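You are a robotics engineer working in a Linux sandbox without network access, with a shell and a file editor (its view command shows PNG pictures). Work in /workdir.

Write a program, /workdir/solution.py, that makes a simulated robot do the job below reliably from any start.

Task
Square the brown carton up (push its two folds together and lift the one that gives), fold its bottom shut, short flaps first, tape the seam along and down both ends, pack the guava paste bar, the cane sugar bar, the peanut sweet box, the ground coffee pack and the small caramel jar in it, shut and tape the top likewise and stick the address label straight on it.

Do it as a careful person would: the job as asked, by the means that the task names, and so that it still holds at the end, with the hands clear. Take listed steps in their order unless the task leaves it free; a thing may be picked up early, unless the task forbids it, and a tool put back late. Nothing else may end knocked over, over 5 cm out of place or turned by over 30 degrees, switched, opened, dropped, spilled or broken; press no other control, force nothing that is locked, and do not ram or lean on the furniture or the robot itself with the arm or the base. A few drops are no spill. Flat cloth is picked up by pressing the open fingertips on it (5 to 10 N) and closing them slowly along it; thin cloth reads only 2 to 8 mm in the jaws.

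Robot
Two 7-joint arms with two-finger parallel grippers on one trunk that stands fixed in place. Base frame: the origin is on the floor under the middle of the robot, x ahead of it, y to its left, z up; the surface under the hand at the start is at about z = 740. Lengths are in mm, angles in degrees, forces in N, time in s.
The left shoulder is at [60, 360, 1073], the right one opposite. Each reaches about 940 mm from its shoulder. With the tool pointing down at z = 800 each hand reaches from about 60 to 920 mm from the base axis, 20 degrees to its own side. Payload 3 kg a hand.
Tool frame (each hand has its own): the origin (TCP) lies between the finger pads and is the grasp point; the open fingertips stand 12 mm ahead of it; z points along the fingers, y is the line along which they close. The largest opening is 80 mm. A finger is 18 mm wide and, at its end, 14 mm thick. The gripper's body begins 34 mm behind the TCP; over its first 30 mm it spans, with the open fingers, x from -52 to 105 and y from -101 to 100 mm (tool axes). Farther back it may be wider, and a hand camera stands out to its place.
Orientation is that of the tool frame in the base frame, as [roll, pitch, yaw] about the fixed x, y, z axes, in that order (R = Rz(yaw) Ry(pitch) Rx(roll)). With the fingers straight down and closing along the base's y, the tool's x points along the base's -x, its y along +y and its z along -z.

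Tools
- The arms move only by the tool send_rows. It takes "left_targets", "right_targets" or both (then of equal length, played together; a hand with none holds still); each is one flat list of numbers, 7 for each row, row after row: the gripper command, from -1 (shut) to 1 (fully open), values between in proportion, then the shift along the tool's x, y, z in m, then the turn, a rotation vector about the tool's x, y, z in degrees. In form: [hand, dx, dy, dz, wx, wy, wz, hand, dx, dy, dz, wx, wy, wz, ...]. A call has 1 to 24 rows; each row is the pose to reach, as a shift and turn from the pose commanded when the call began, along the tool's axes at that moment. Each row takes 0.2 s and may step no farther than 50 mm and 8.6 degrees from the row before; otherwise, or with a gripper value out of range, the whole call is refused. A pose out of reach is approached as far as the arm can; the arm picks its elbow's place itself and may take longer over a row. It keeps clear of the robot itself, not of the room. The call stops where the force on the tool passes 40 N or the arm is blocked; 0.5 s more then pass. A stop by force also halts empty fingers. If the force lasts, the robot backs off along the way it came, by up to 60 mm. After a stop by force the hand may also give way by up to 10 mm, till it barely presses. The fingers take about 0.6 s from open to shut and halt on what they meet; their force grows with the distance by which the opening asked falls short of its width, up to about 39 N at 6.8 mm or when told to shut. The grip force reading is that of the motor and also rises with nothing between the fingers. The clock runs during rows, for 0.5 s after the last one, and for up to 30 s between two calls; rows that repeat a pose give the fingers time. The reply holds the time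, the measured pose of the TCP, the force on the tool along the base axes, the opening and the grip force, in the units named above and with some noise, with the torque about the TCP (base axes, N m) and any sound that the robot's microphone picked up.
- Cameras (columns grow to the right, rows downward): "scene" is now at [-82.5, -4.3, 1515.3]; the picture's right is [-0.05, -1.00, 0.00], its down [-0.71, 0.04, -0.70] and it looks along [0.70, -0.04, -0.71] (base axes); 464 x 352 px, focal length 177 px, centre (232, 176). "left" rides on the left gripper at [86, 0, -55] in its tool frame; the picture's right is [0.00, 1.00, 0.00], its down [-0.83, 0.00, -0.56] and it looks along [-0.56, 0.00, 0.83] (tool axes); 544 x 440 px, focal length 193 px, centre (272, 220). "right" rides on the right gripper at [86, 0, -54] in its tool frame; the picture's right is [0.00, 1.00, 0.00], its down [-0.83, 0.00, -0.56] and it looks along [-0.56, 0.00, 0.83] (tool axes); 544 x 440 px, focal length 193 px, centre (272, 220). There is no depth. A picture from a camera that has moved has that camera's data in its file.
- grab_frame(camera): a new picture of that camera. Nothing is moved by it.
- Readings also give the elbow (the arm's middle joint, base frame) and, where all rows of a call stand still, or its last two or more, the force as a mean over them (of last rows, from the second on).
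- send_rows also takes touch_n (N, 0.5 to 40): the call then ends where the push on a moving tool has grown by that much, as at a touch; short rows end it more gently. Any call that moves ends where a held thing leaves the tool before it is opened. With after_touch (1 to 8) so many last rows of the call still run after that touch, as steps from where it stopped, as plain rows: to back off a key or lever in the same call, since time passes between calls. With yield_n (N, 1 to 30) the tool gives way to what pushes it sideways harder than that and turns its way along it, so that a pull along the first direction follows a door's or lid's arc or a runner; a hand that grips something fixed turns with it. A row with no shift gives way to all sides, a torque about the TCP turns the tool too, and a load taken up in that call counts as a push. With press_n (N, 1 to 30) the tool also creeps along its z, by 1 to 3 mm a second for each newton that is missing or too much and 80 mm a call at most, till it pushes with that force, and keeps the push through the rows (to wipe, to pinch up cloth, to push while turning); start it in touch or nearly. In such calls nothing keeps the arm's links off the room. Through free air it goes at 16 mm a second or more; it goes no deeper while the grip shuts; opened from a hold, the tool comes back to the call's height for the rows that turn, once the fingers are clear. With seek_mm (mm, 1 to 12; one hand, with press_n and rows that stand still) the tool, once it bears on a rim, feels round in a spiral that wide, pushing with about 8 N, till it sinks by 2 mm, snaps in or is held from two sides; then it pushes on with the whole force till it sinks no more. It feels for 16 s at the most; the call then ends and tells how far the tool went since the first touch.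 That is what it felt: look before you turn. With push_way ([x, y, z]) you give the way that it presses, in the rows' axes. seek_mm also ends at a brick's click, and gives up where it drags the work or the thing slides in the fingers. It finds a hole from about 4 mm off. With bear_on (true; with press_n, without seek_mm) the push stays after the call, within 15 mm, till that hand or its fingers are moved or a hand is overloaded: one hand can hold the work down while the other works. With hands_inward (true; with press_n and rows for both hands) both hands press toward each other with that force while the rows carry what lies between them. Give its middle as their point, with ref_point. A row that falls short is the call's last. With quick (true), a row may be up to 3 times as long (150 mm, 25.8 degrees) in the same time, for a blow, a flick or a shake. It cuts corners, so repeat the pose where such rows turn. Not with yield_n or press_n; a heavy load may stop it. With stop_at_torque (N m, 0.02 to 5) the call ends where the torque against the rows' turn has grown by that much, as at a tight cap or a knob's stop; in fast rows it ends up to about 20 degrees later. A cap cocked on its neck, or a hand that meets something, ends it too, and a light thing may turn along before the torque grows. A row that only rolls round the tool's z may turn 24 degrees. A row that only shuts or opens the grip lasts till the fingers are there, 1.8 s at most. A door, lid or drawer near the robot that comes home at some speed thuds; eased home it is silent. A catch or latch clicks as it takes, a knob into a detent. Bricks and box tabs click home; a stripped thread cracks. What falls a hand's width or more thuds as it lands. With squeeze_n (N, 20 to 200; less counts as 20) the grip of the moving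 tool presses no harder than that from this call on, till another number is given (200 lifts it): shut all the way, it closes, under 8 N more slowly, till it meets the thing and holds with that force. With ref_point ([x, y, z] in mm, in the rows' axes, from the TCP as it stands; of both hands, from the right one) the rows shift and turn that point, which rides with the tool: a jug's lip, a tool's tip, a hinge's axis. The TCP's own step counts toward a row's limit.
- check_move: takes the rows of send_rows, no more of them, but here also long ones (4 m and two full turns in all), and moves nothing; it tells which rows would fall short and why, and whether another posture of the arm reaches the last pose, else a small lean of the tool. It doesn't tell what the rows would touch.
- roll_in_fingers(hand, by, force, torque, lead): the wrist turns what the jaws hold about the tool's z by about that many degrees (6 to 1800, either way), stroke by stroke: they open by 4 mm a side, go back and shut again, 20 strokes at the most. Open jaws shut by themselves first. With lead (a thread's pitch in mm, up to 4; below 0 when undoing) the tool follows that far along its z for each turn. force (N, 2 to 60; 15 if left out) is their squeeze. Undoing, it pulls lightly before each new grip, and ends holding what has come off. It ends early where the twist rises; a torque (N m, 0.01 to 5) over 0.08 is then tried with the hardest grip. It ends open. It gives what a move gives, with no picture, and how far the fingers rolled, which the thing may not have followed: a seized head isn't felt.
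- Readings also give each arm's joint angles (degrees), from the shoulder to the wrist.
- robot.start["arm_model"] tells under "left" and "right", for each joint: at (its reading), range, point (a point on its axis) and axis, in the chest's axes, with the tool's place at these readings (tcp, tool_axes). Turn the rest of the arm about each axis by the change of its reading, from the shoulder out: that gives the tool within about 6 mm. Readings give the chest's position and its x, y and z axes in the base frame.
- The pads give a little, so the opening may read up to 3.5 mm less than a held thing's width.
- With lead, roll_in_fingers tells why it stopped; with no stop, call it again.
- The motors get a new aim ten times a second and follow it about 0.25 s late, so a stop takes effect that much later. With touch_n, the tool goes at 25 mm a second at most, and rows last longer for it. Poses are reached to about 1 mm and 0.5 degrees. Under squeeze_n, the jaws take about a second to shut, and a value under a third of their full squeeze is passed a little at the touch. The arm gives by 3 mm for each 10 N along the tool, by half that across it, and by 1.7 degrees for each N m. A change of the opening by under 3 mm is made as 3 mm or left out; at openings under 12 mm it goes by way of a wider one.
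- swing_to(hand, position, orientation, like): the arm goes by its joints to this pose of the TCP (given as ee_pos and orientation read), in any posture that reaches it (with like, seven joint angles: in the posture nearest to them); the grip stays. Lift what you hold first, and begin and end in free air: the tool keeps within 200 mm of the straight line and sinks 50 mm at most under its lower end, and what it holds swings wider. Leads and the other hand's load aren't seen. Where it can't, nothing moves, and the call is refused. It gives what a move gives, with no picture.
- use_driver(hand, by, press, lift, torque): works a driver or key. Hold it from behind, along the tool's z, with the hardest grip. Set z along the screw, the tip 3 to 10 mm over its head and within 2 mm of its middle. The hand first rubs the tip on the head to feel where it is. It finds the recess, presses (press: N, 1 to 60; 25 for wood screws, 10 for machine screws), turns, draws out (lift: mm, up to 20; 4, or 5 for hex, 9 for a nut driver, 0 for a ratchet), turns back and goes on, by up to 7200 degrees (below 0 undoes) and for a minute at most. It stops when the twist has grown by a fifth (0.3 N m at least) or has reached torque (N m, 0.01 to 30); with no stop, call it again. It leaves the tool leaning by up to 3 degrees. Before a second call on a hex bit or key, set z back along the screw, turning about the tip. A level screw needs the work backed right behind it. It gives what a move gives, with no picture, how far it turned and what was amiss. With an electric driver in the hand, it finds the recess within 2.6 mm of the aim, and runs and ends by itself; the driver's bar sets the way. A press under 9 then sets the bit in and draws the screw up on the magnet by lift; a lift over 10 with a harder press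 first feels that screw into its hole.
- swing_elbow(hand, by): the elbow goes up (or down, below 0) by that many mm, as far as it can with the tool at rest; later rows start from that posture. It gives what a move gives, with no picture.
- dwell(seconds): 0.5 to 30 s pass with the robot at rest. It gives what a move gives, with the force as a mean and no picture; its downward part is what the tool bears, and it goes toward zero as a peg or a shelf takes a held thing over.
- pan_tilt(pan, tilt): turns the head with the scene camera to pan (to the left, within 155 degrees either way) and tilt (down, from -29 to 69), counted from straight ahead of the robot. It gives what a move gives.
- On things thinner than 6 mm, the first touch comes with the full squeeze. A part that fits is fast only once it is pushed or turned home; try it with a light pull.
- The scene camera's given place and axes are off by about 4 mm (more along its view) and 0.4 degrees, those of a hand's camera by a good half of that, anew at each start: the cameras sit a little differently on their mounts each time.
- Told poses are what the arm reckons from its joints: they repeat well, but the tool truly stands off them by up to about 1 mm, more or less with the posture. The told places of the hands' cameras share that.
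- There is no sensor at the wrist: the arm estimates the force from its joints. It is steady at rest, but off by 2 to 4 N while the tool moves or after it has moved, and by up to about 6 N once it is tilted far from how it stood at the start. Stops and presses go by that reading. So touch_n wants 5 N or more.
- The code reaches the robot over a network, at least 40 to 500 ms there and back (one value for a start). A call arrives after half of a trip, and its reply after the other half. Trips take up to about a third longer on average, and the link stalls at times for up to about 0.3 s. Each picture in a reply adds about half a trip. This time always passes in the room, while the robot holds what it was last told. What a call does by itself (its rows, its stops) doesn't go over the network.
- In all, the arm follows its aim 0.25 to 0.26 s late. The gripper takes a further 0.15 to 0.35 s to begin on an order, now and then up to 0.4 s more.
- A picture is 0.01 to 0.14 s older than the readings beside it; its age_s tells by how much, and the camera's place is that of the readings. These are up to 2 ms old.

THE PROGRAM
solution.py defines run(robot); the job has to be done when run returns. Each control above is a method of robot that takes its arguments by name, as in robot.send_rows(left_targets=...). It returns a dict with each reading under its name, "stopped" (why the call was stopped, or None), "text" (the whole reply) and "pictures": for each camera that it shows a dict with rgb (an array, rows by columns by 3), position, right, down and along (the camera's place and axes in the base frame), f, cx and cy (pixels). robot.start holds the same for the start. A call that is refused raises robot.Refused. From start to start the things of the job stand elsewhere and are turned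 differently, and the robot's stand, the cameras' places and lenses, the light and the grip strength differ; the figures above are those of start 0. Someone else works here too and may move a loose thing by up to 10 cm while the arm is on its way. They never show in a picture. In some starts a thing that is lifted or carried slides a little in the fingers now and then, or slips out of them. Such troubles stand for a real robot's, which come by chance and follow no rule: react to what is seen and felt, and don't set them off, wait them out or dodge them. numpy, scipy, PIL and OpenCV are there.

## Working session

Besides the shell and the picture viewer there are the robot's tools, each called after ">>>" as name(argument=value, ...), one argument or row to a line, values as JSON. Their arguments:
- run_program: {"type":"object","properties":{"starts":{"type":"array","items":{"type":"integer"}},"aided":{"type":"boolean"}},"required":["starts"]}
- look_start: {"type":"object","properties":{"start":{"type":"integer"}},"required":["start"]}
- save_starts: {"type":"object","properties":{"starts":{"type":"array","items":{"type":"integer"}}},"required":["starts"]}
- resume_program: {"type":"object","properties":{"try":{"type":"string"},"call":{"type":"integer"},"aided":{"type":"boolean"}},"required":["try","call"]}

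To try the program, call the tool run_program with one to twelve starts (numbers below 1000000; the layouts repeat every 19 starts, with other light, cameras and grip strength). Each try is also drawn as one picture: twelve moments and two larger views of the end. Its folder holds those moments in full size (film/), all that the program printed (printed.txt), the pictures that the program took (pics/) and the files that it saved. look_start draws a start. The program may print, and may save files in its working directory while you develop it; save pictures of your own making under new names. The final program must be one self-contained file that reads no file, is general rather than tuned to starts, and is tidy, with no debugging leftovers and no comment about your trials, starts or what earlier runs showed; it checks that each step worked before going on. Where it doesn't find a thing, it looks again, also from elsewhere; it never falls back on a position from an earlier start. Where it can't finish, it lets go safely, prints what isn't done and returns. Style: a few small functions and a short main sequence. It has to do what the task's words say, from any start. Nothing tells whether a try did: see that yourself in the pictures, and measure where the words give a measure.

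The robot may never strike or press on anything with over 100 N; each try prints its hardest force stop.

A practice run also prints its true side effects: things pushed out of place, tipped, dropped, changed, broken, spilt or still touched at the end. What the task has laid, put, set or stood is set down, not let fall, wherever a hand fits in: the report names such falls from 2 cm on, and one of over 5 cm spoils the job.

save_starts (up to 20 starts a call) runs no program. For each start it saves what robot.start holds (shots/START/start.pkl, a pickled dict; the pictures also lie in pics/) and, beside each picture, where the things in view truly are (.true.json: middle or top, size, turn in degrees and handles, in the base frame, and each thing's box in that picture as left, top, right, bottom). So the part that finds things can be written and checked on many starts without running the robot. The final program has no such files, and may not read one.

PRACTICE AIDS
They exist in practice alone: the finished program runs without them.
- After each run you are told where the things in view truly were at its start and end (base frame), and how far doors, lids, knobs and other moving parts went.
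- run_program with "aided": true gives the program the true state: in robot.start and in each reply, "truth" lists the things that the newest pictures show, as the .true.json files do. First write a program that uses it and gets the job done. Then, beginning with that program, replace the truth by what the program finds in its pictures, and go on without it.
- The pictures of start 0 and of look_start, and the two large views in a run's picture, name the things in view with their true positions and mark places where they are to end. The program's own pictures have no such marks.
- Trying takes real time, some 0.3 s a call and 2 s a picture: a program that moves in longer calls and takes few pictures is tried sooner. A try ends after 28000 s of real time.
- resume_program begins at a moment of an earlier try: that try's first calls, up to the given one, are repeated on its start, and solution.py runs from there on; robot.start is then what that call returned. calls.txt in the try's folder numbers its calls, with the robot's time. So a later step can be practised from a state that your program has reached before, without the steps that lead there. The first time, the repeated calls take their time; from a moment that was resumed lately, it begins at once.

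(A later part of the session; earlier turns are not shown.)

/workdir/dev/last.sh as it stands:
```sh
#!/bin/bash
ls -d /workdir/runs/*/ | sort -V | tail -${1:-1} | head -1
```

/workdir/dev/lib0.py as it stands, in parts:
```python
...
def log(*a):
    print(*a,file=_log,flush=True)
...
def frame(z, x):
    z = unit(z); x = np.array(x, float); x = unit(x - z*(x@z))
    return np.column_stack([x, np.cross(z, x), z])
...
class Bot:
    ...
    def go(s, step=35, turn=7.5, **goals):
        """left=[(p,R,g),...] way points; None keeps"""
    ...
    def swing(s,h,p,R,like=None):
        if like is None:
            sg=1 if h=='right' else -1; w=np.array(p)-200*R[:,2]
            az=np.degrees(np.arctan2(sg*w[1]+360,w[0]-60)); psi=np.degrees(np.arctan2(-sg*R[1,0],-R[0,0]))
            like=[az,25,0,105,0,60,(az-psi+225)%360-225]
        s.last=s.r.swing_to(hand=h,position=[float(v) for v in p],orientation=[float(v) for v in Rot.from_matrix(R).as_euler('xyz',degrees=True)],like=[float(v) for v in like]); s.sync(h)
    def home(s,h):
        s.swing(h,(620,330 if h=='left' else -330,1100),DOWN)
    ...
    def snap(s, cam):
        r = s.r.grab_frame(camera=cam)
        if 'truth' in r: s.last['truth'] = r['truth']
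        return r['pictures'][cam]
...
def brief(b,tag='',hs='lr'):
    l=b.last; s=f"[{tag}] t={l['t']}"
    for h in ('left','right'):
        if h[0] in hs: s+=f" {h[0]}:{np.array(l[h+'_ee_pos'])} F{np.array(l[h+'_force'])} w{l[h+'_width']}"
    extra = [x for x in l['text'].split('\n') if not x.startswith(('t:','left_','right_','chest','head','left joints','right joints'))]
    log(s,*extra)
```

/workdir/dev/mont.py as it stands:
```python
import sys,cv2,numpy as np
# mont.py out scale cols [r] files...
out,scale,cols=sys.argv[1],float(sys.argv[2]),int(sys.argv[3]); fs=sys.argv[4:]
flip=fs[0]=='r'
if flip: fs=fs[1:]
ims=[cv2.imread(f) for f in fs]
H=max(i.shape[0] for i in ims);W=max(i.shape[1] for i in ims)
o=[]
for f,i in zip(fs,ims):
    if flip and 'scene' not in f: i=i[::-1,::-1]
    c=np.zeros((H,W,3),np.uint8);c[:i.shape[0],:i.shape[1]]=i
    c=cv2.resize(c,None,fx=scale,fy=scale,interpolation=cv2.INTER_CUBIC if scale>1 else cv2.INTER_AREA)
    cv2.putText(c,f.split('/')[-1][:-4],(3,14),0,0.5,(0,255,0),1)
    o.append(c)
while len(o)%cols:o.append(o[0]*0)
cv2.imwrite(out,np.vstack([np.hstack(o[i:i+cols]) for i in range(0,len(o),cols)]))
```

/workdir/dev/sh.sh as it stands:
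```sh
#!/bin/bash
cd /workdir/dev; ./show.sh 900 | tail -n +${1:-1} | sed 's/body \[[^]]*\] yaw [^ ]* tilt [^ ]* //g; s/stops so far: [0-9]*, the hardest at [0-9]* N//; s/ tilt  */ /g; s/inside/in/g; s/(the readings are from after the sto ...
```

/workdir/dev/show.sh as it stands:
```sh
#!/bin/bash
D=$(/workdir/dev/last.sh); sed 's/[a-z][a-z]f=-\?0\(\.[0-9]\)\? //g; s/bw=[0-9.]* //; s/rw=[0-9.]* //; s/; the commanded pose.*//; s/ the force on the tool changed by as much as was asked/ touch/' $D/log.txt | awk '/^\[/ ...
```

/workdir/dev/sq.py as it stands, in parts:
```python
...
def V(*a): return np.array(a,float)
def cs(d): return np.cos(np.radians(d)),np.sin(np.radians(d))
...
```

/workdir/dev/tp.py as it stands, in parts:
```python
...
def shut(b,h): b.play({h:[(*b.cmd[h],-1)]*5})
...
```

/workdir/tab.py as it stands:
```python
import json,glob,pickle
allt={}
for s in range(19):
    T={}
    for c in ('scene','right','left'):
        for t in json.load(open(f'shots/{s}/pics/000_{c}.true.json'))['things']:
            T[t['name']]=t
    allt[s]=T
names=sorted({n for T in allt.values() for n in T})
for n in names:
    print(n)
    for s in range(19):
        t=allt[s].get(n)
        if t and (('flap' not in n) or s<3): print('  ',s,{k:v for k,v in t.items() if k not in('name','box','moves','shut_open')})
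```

```bash
cd /workdir/dev; ./sh.sh 1 600; P=$(./last.sh)pics; python3 mont.py /tmp/m.png 1.0 3 $(ls $P/*right.png | tail -3)
```

```text
[{'name': 'address label', 'centre': [695.0, -485.0, 815.0], 'size': [76.0, 114.0, 0.0], 'yaw': -90.0, 'tilt': 0, 'foot_top_z': [814.0, 816.0]}, {'name': 'label feeder', 'centre': [721.0, -485.0, 777.0], 'size': [120.0, 118.0, 75.0], 'yaw': -90.0, 'tilt': 0, 'foot_top_z': [740.0, 815.0]}]
```

View /tmp/m.png

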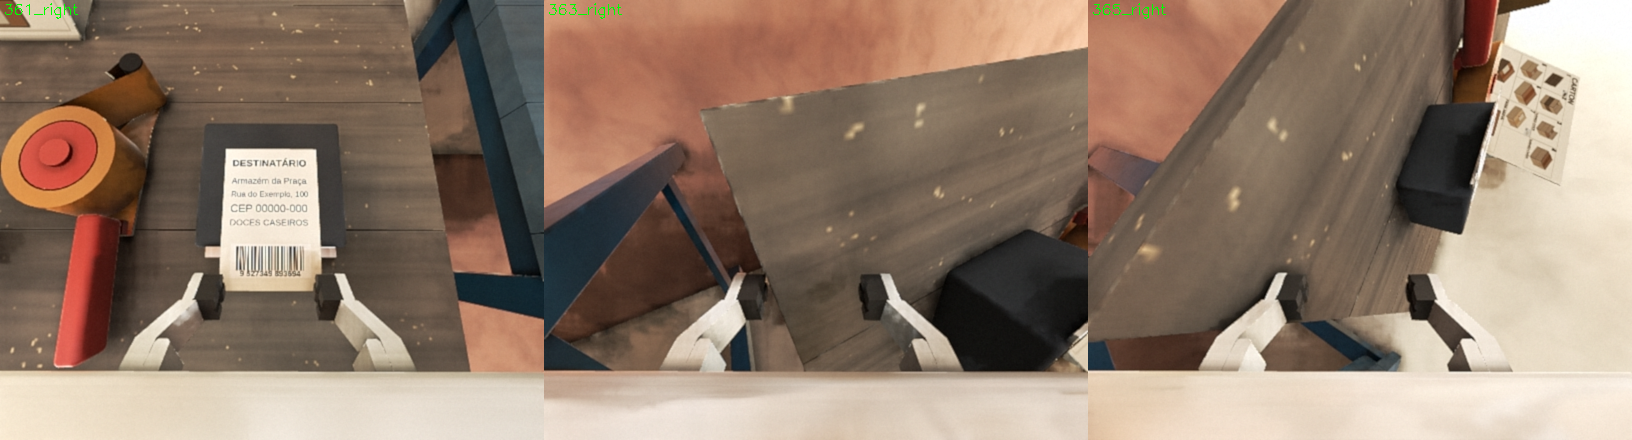

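```bash
cd /workdir/dev; cat > e15.py <<'E'
def lab(b,tag='',cams=('left',)):
    for c in cams: b.snap(c)
    brief(b,tag,'r'); log('    ',[(t['centre'],t['size'],t['yaw'],t['tilt'],t['foot_top_z']) for t in b.last['truth'] if 'address' in t['name']])
def LP(th,d=X): 
    c,s=cs(th); return frame(c*d-s*Z,np.cross(d,Z))
def main(b):
    b.home('right'); b.swing('left',(640,-170,900),frame((0,-.75,-.66),Y))
    b.swing('right',(590,-485,900),LP(40)); b.go(right=[((610,-485,823),None,-.25)]); b.go(right=((647,-485,823),),step=8); lab(b,'at',('right','left'))
    shut(b,'right'); lab(b,'shut',('right','left'))
    b.go(right=((647,-485,850),),step=6); lab(b,'up30',('right','left'))
    b.go(right=((640,-485,900),),step=8); lab(b,'up80',('right','left'))
    b.go(right=((620,-485,960),),step=10); lab(b,'up140',('right','left'))
    b.go(right=((620,-400,960),LP(60)),step=20); lab(b,'60',('right','left'))
E
./mk.sh lib0.py sq.py fl.py tp.py fp.py pk.py e15.py tail.py
```

```text
built
```

>>> run_program(
  starts=[36],
  aided=true,
)

```text
start 36: the program ran to its end; ended at 27 s after 22 calls; force stops 0; side effects: sweets label is still touched; picture: runs/087_start36/film.png
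truly, at the start (base frame, mm): brown carton middle [710.0, 75.0, 742.0], turned -90.0 degrees; guava paste bar middle [888.0, 256.0, 756.0], turned 135.0 degrees; brown carton inside top [665.0, 75.0, 828.0], turned -90.0 degrees; cane sugar bar middle [648.0, 271.0, 754.0], turned -12.0 degrees; peanut sweet box middle [821.0, 438.0, 757.0], turned -116.0 degrees; ground coffee pack middle [712.0, 410.0, 759.0], turned -14.0 degrees; small caramel jar middle [658.0, 490.0, 770.0], turned -168.0 degrees; address label middle [695.0, -485.0, 815.0], turned -90.0 degrees; brown carton back bottom flap middle [616.0, -95.0, 752.0], turned to 0.0 degrees (shut 90.0, open 0.0); brown carton back wall middle [710.0, -95.0, 752.0], turned to 178.0 degrees (shut 90.0, open 0.0); red tape gun middle [724.0, -316.0, 769.0], turned 2.0 degrees; brown carton front bottom flap middle [616.0, 75.0, 742.0], turned to 0.0 degrees (shut 90.0, open 0.0); brown carton back top flap middle [804.0, -95.0, 752.0], turned to 0.0 degrees (shut 90.0, open 0.0); brown carton left bottom flap middle [620.0, 110.0, 749.0], turned to 0.0 degrees (shut 90.0, open 0.0)
truly, at the end (base frame, mm): guava paste bar middle [888.0, 256.0, 756.0], turned 135.0 degrees; brown carton inside top [665.0, 75.0, 828.0], turned -90.0 degrees; cane sugar bar middle [648.0, 271.0, 754.0], turned -12.0 degrees; peanut sweet box middle [821.0, 438.0, 757.0], turned -116.0 degrees; ground coffee pack middle [712.0, 410.0, 759.0], turned -14.0 degrees; small caramel jar middle [658.0, 490.0, 770.0], turned -168.0 degrees; address label middle [642.0, -400.0, 910.0], turned -90.0 degrees; brown carton right bottom flap middle [620.0, -130.0, 745.0], turned to -0.0 degrees (shut 90.0, open 0.0); brown carton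 back bottom flap middle [616.0, -95.0, 752.0], turned to 0.0 degrees (shut 90.0, open 0.0); brown carton right wall middle [710.0, -130.0, 745.0], turned to 2.0 degrees (shut 90.0, open 0.0); brown carton back wall middle [710.0, -95.0, 752.0], turned to 178.0 degrees (shut 90.0, open 0.0); red tape gun middle [724.0, -316.0, 769.0], turned 2.0 degrees; label feeder middle [722.0, -485.0, 777.0], turned -90.0 degrees; brown carton back top flap middle [804.0, -95.0, 752.0], turned to 0.0 degrees (shut 90.0, open 0.0); brown carton front bottom flap middle [616.0, 75.0, 742.0], turned to 0.0 degrees (shut 90.0, open 0.0); brown carton left bottom flap middle [620.0, 110.0, 749.0], turned to 0.0 degrees (shut 90.0, open 0.0)
truly, parts that move: brown carton back bottom flap turns from 90 (shut) to 0 (open) degrees: 0 at the start, 0 to 0 on the way, 0 at the end; brown carton back wall turns from 90 (shut) to 0 (open) degrees: 178 at the start, 178 to 178 on the way, 178 at the end; brown carton front bottom flap turns from 90 (shut) to 0 (open) degrees: 0 at the start, 0 to 0 on the way, 0 at the end; brown carton back top flap turns from 90 (shut) to 0 (open) degrees: 0 at the start, 0 to 0 on the way, 0 at the end; brown carton left bottom flap turns from 90 (shut) to 0 (open) degrees: 0 at the start, 0 to 0 on the way, 0 at the end; brown carton left wall turns from 90 (shut) to 0 (open) degrees: 2 at the start, 2 to 2 on the way, 2 at the end; brown carton front top flap turns from 90 (shut) to 0 (open) degrees: 0 at the start, 0 to 0 on the way, 0 at the end; brown carton left top flap turns from 90 (shut) to 0 (open) degrees: 0 at the start, 0 to 0 on the way, 0 at the end
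```

```bash
cd /workdir/dev; ./sh.sh 1 300; P=$(./last.sh)pics; python3 mont.py /tmp/m.png 0.75 4 $(ls $P/*.png | grep -v 000_ | tail -12); tail -1 $(./last.sh)calls.txt
```

```text
[at] t=13.1 r:[ 647.4 -485. 822.6] F[ 0.2 -0.6 1.9] w30.4
 [([695.0, -485.0, 815.0], [76.0, 114.0, 0.0], -90.0, 0, [814.0, 816.0])]
[shut] t=15.8 r:[ 645.6 -485.1 829.8] F[-3.4 -1.8 18.6] w4.0
 [([698.0, -485.0, 823.0], [76.0, 114.0, 0.0], -90.0, 0, [815.0, 831.0])]
[up30] t=18.1 r:[ 647. -484.4 850.4] F[ 1.4 0.2 -0.4] w0.4
 [([697.0, -485.0, 834.0], [76.0, 114.0, 0.0], -90.0, 18, [815.0, 852.0])]
[up80] t=20.8 r:[ 640.4 -484.4 899.9] F[ 1. -0.5 0.5] w0.4
 [([676.0, -485.0, 860.0], [76.0, 114.0, 0.0], -90.0, 51, [817.0, 902.0])]
[up140] t=23.6 r:[ 619.8 -484.4 960.4] F[ 2.4 -0.1 0.4] w0.4
 [([656.0, -484.0, 920.0], [76.0, 114.0, 0.0], -90.0, 51, [877.0, 962.0])]
[60] t=25.9 r:[ 619.7 -399.8 958.6] F[ 0.6 -0.7 2.8] w0.4
 [([642.0, -400.0, 910.0], [76.0, 114.0, 0.0], -90.0, 67, [858.0, 962.0])]
22 26.4 s grab_frame
```

View /tmp/m.png

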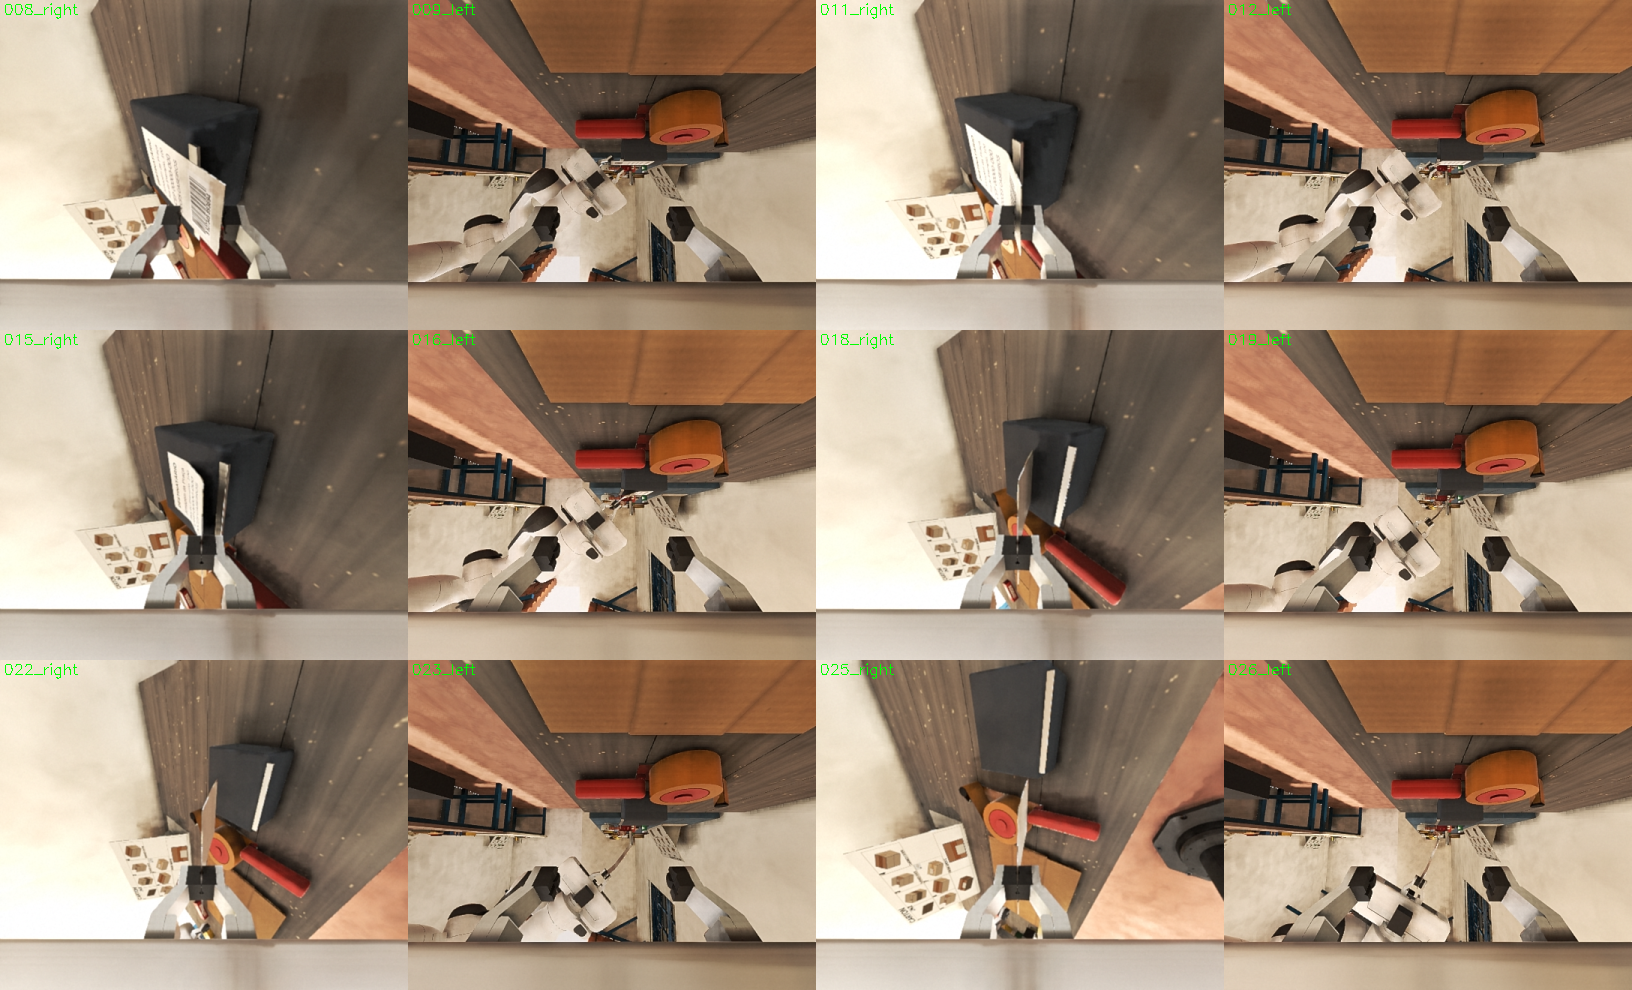

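```bash
cd /workdir/dev
python3 - <<'E'
s=open('e15.py').read()
s=s[:s.index('def main')]+'''def main(b):
    b.swing('left',(640,150,950),frame((0,-.34,-.94),Y)); b.go(left=(None,None,-1))
    b.go(right=((620,-400,960),LP(55,Y))); b.go(right=((650,-110,900),)); lab(b,'above',('right',))
    F=V(650,-45,754)
    def A(a,r=110): c,s=cs(a); return (F+r*V(0,-c,s),LP(55,Y))
    b.go(right=A(64,120),step=10); lab(b,'pre',('right',))
    for a in (63,45,30,19):
        b.go(right=A(a,110 if a>40 else 108 if a>25 else 106),step=6); lab(b,'a%d'%a,('right',))
    b.go(right=(None,None,-.6)); b.last=b.r.dwell(seconds=1); lab(b,'open',('right','left'))
    b.go(right=(b.cmd['right'][0]+(0,-20,3),),step=4); lab(b,'back20',('right',))
    b.go(right=(b.cmd['right'][0]+(0,-30,10),),step=4); lab(b,'back50',('right',))
    b.go(right=(b.cmd['right'][0]+(0,-30,80),),step=10); lab(b,'off',('right','left'))
'''
open('e15.py','w').write(s)
E
./mk.sh lib0.py sq.py fl.py tp.py fp.py pk.py e15.py tail.py
```

```text
built
```

>>> resume_program(
  try="087_start36",
  call=22,
  aided=true,
)

```text
start 36: the program ran to its end; ended at 58 s after 26 calls; force stops 0; side effects: none; picture: runs/088_start36/film.png
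truly, at the start (base frame, mm): brown carton middle [710.0, 75.0, 742.0], turned -90.0 degrees; guava paste bar middle [888.0, 256.0, 756.0], turned 135.0 degrees; brown carton inside top [665.0, 75.0, 828.0], turned -90.0 degrees; cane sugar bar middle [648.0, 271.0, 754.0], turned -12.0 degrees; peanut sweet box middle [821.0, 438.0, 757.0], turned -116.0 degrees; ground coffee pack middle [712.0, 410.0, 759.0], turned -14.0 degrees; small caramel jar middle [658.0, 490.0, 770.0], turned -168.0 degrees; address label middle [695.0, -485.0, 815.0], turned -90.0 degrees; brown carton back bottom flap middle [616.0, -95.0, 752.0], turned to 0.0 degrees (shut 90.0, open 0.0); brown carton back wall middle [710.0, -95.0, 752.0], turned to 178.0 degrees (shut 90.0, open 0.0); red tape gun middle [724.0, -316.0, 769.0], turned 2.0 degrees; brown carton front bottom flap middle [616.0, 75.0, 742.0], turned to 0.0 degrees (shut 90.0, open 0.0); brown carton back top flap middle [804.0, -95.0, 752.0], turned to 0.0 degrees (shut 90.0, open 0.0); brown carton left bottom flap middle [620.0, 110.0, 749.0], turned to 0.0 degrees (shut 90.0, open 0.0)
truly, at the end (base frame, mm): brown carton middle [690.0, 33.0, 742.0], turned -85.0 degrees; guava paste bar middle [888.0, 256.0, 756.0], turned 135.0 degrees; brown carton inside top [645.0, 29.0, 828.0], turned -85.0 degrees; cane sugar bar middle [648.0, 271.0, 754.0], turned -12.0 degrees; peanut sweet box middle [821.0, 438.0, 757.0], turned -116.0 degrees; ground coffee pack middle [712.0, 410.0, 759.0], turned -14.0 degrees; small caramel jar middle [658.0, 490.0, 770.0], turned -168.0 degrees; address label middle [647.0, -151.0, 754.0], turned 5.0 degrees; brown carton back bottom flap middle [611.0, -144.0, 752.0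], turned to 0.1 degrees (shut 90.0, open 0.0); brown carton back wall middle [705.0, -136.0, 752.0], turned to 178.0 degrees (shut 90.0, open 0.0); red tape gun middle [724.0, -316.0, 769.0], turned 2.0 degrees; brown carton back top flap middle [798.0, -128.0, 752.0], turned to 0.0 degrees (shut 90.0, open 0.0); brown carton left wall middle [687.0, 68.0, 749.0], turned to 2.0 degrees (shut 90.0, open 0.0); brown carton left bottom flap middle [597.0, 60.0, 749.0], turned to 0.0 degrees (shut 90.0, open 0.0); brown carton front bottom flap middle [596.0, 25.0, 742.0], turned to 0.0 degrees (shut 90.0, open 0.0); brown carton left top flap middle [776.0, 76.0, 749.0], turned to 0.0 degrees (shut 90.0, open 0.0)
truly, parts that move: brown carton back bottom flap turns from 90 (shut) to 0 (open) degrees: 0 at the start, 0 to 0.1 on the way, 0.1 at the end; brown carton back wall turns from 90 (shut) to 0 (open) degrees: 178 at the start, 178 to 178 on the way, 178 at the end; brown carton front bottom flap turns from 90 (shut) to 0 (open) degrees: 0 at the start, 0 to 0 on the way, 0 at the end; brown carton back top flap turns from 90 (shut) to 0 (open) degrees: 0 at the start, 0 to 0 on the way, 0 at the end; brown carton left bottom flap turns from 90 (shut) to 0 (open) degrees: 0 at the start, 0 to 0 on the way, 0 at the end; brown carton left wall turns from 90 (shut) to 0 (open) degrees: 2 at the start, 2 to 2 on the way, 2 at the end; brown carton front top flap turns from 90 (shut) to 0 (open) degrees: 0 at the start, 0 to 0 on the way, 0 at the end; brown carton left top flap turns from 90 (shut) to 0 (open) degrees: 0 at the start, 0 to 0 on the way, 0 at the end
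```

```bash
cd /workdir/dev; ./sh.sh 1 300; P=$(./last.sh)pics; python3 mont.py /tmp/m.png 0.75 4 $(ls $P/*.png | grep -v 000_ | tail -12); tail -1 $(./last.sh)calls.txt
```

```text
[above] t=36.2 r:[ 650.8 -110.7 899.7] F[1.4 1.3 2.4] w0.4
 [([652.0, -84.0, 853.0], [76.0, 114.0, 0.0], 0.0, 63, [803.0, 903.0])]
[pre] t=38.2 r:[650. -97.2 862.1] F[1. 2. 1.4] w0.4
 [([651.0, -71.0, 815.0], [76.0, 114.0, 0.0], 0.0, 63, [765.0, 865.0])]
[a63] t=39.6 r:[650.2 -94.4 852.7] F[1.4 0.7 1.2] w0.4
 [([651.0, -68.0, 806.0], [76.0, 114.0, 0.0], 0.0, 63, [756.0, 856.0])]
[a45] t=41.8 r:[ 650.2 -122.4 832.7] F[2. 1. 1.3] w0.4
 [([651.0, -85.0, 794.0], [76.0, 114.0, 0.0], 0.0, 46, [753.0, 835.0])]
[a30] t=43.8 r:[ 650.9 -138.2 809. ] F[0.3 0.9 1. ] w0.4
 [([652.0, -93.0, 783.0], [76.0, 114.0, 0.0], 0.0, 30, [753.0, 812.0])]
[a19] t=45.6 r:[ 649.8 -144.8 789.7] F[-1. 1.6 3.4] w0.4
 [([651.0, -97.0, 773.0], [76.0, 114.0, 0.0], 0.0, 9, [753.0, 793.0])]
[open] t=49.0 r:[ 649.8 -144.8 789.8] F[-0.7 0.9 3.6] w16.3
 [([651.0, -102.0, 771.0], [76.0, 114.0, 0.0], 0.0, 8, [753.0, 788.0])]
[back20] t=51.5 r:[ 650.1 -164.5 792.5] F[1.6 1.3 1.4] w16.3
 [([649.0, -119.0, 772.0], [76.0, 114.0, 0.0], 2.0, 25, [753.0, 791.0])]
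[back50] t=54.1 r:[ 650.3 -195.1 802.3] F[0. 1.7 0.5] w16.3
 [([647.0, -146.0, 773.0], [76.0, 114.0, 0.0], 5.0, 22, [753.0, 794.0])]
[off] t=56.9 r:[ 650.2 -224.7 882.4] F[0.4 3.2 1.3] w16.3
 [([647.0, -151.0, 754.0], [76.0, 114.0, 0.0], 5.0, 0, [753.0, 754.0])]
48 57.4 s grab_frame
```

View /tmp/m.png

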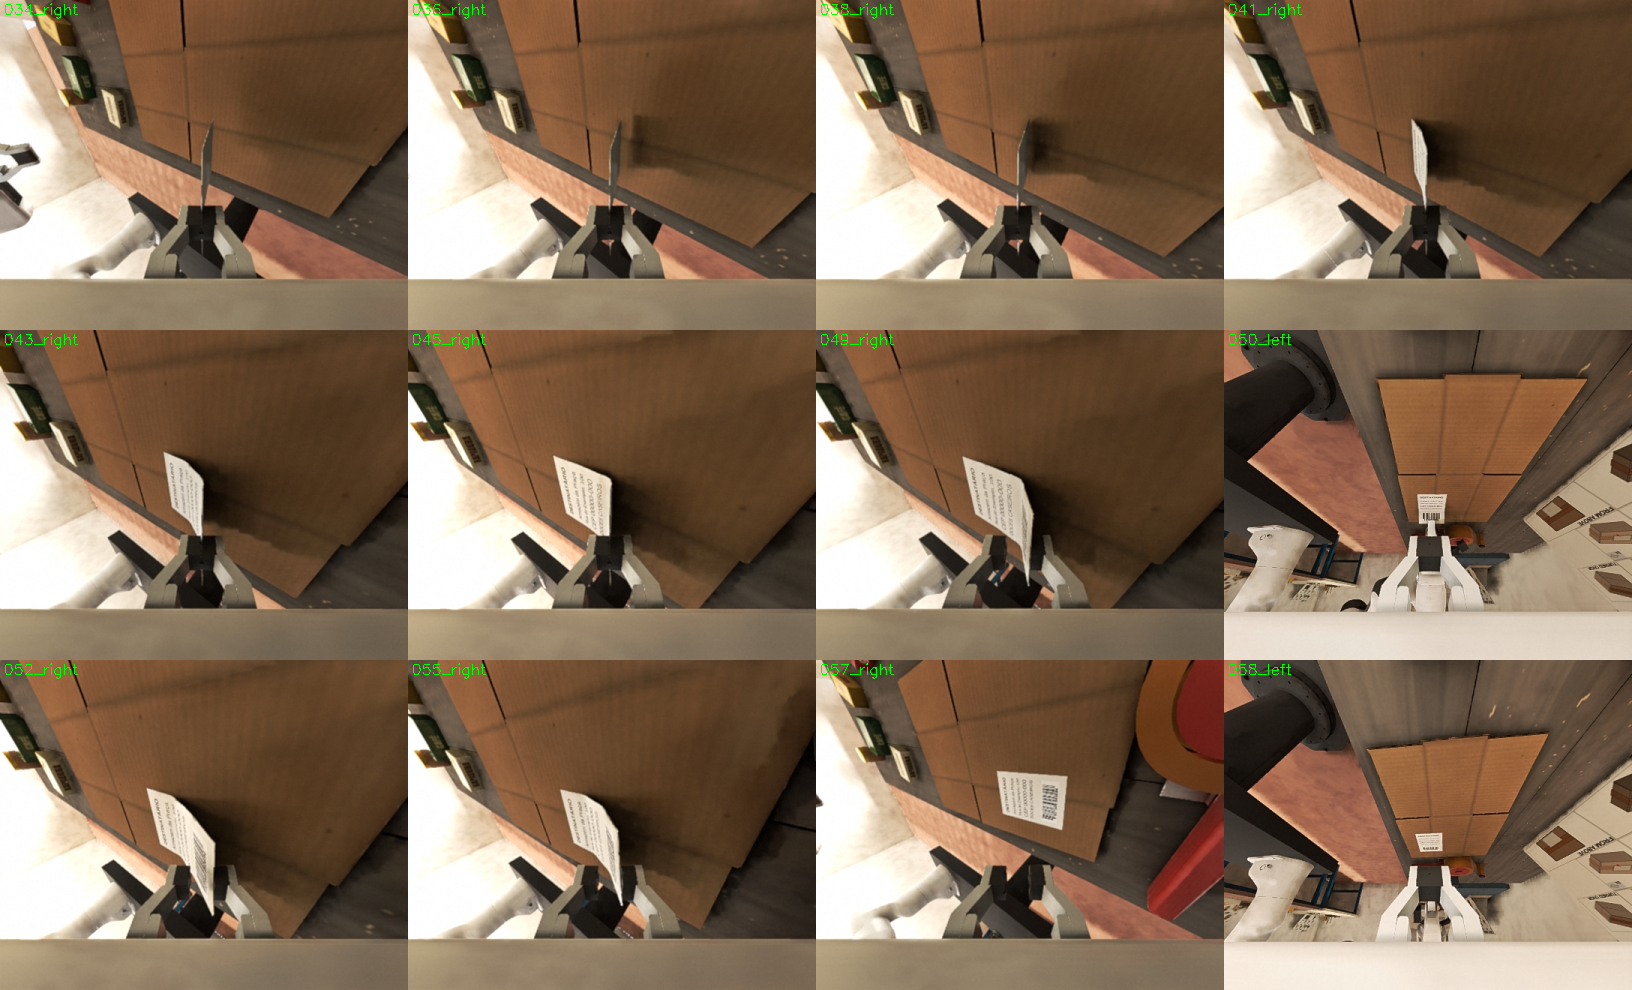

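```bash
cd /workdir/dev; ls ../shots/3 ../shots/3/pics; python3 mont.py /tmp/m.png 0.6 5 $(for i in 0 1 2 3 4 5 6 7 8 9 10 11 12 13 14; do ls ../shots/$i/pics/*right.png; done); python3 ../tab.py | cut -c1-220
```

```text
../shots/3:
pics
start.pkl

../shots/3/pics:
000_left.json
000_left.png
000_left.true.json
000_right.json
000_right.png
000_right.true.json
000_scene.json
000_scene.png
000_scene.true.jsonTraceback (most recent call last):
  File "/workdir/dev/../tab.py", line 6, in <module>
    for t in json.load(open(f'shots/{s}/pics/000_{c}.true.json'))['things']:
                       ~~~~^^^^^^^^^^^^^^^^^^^^^^^^^^^^^^^^^^^^^
FileNotFoundError: [Errno 2] No such file or directory: 'shots/0/pics/000_scene.true.json'
```

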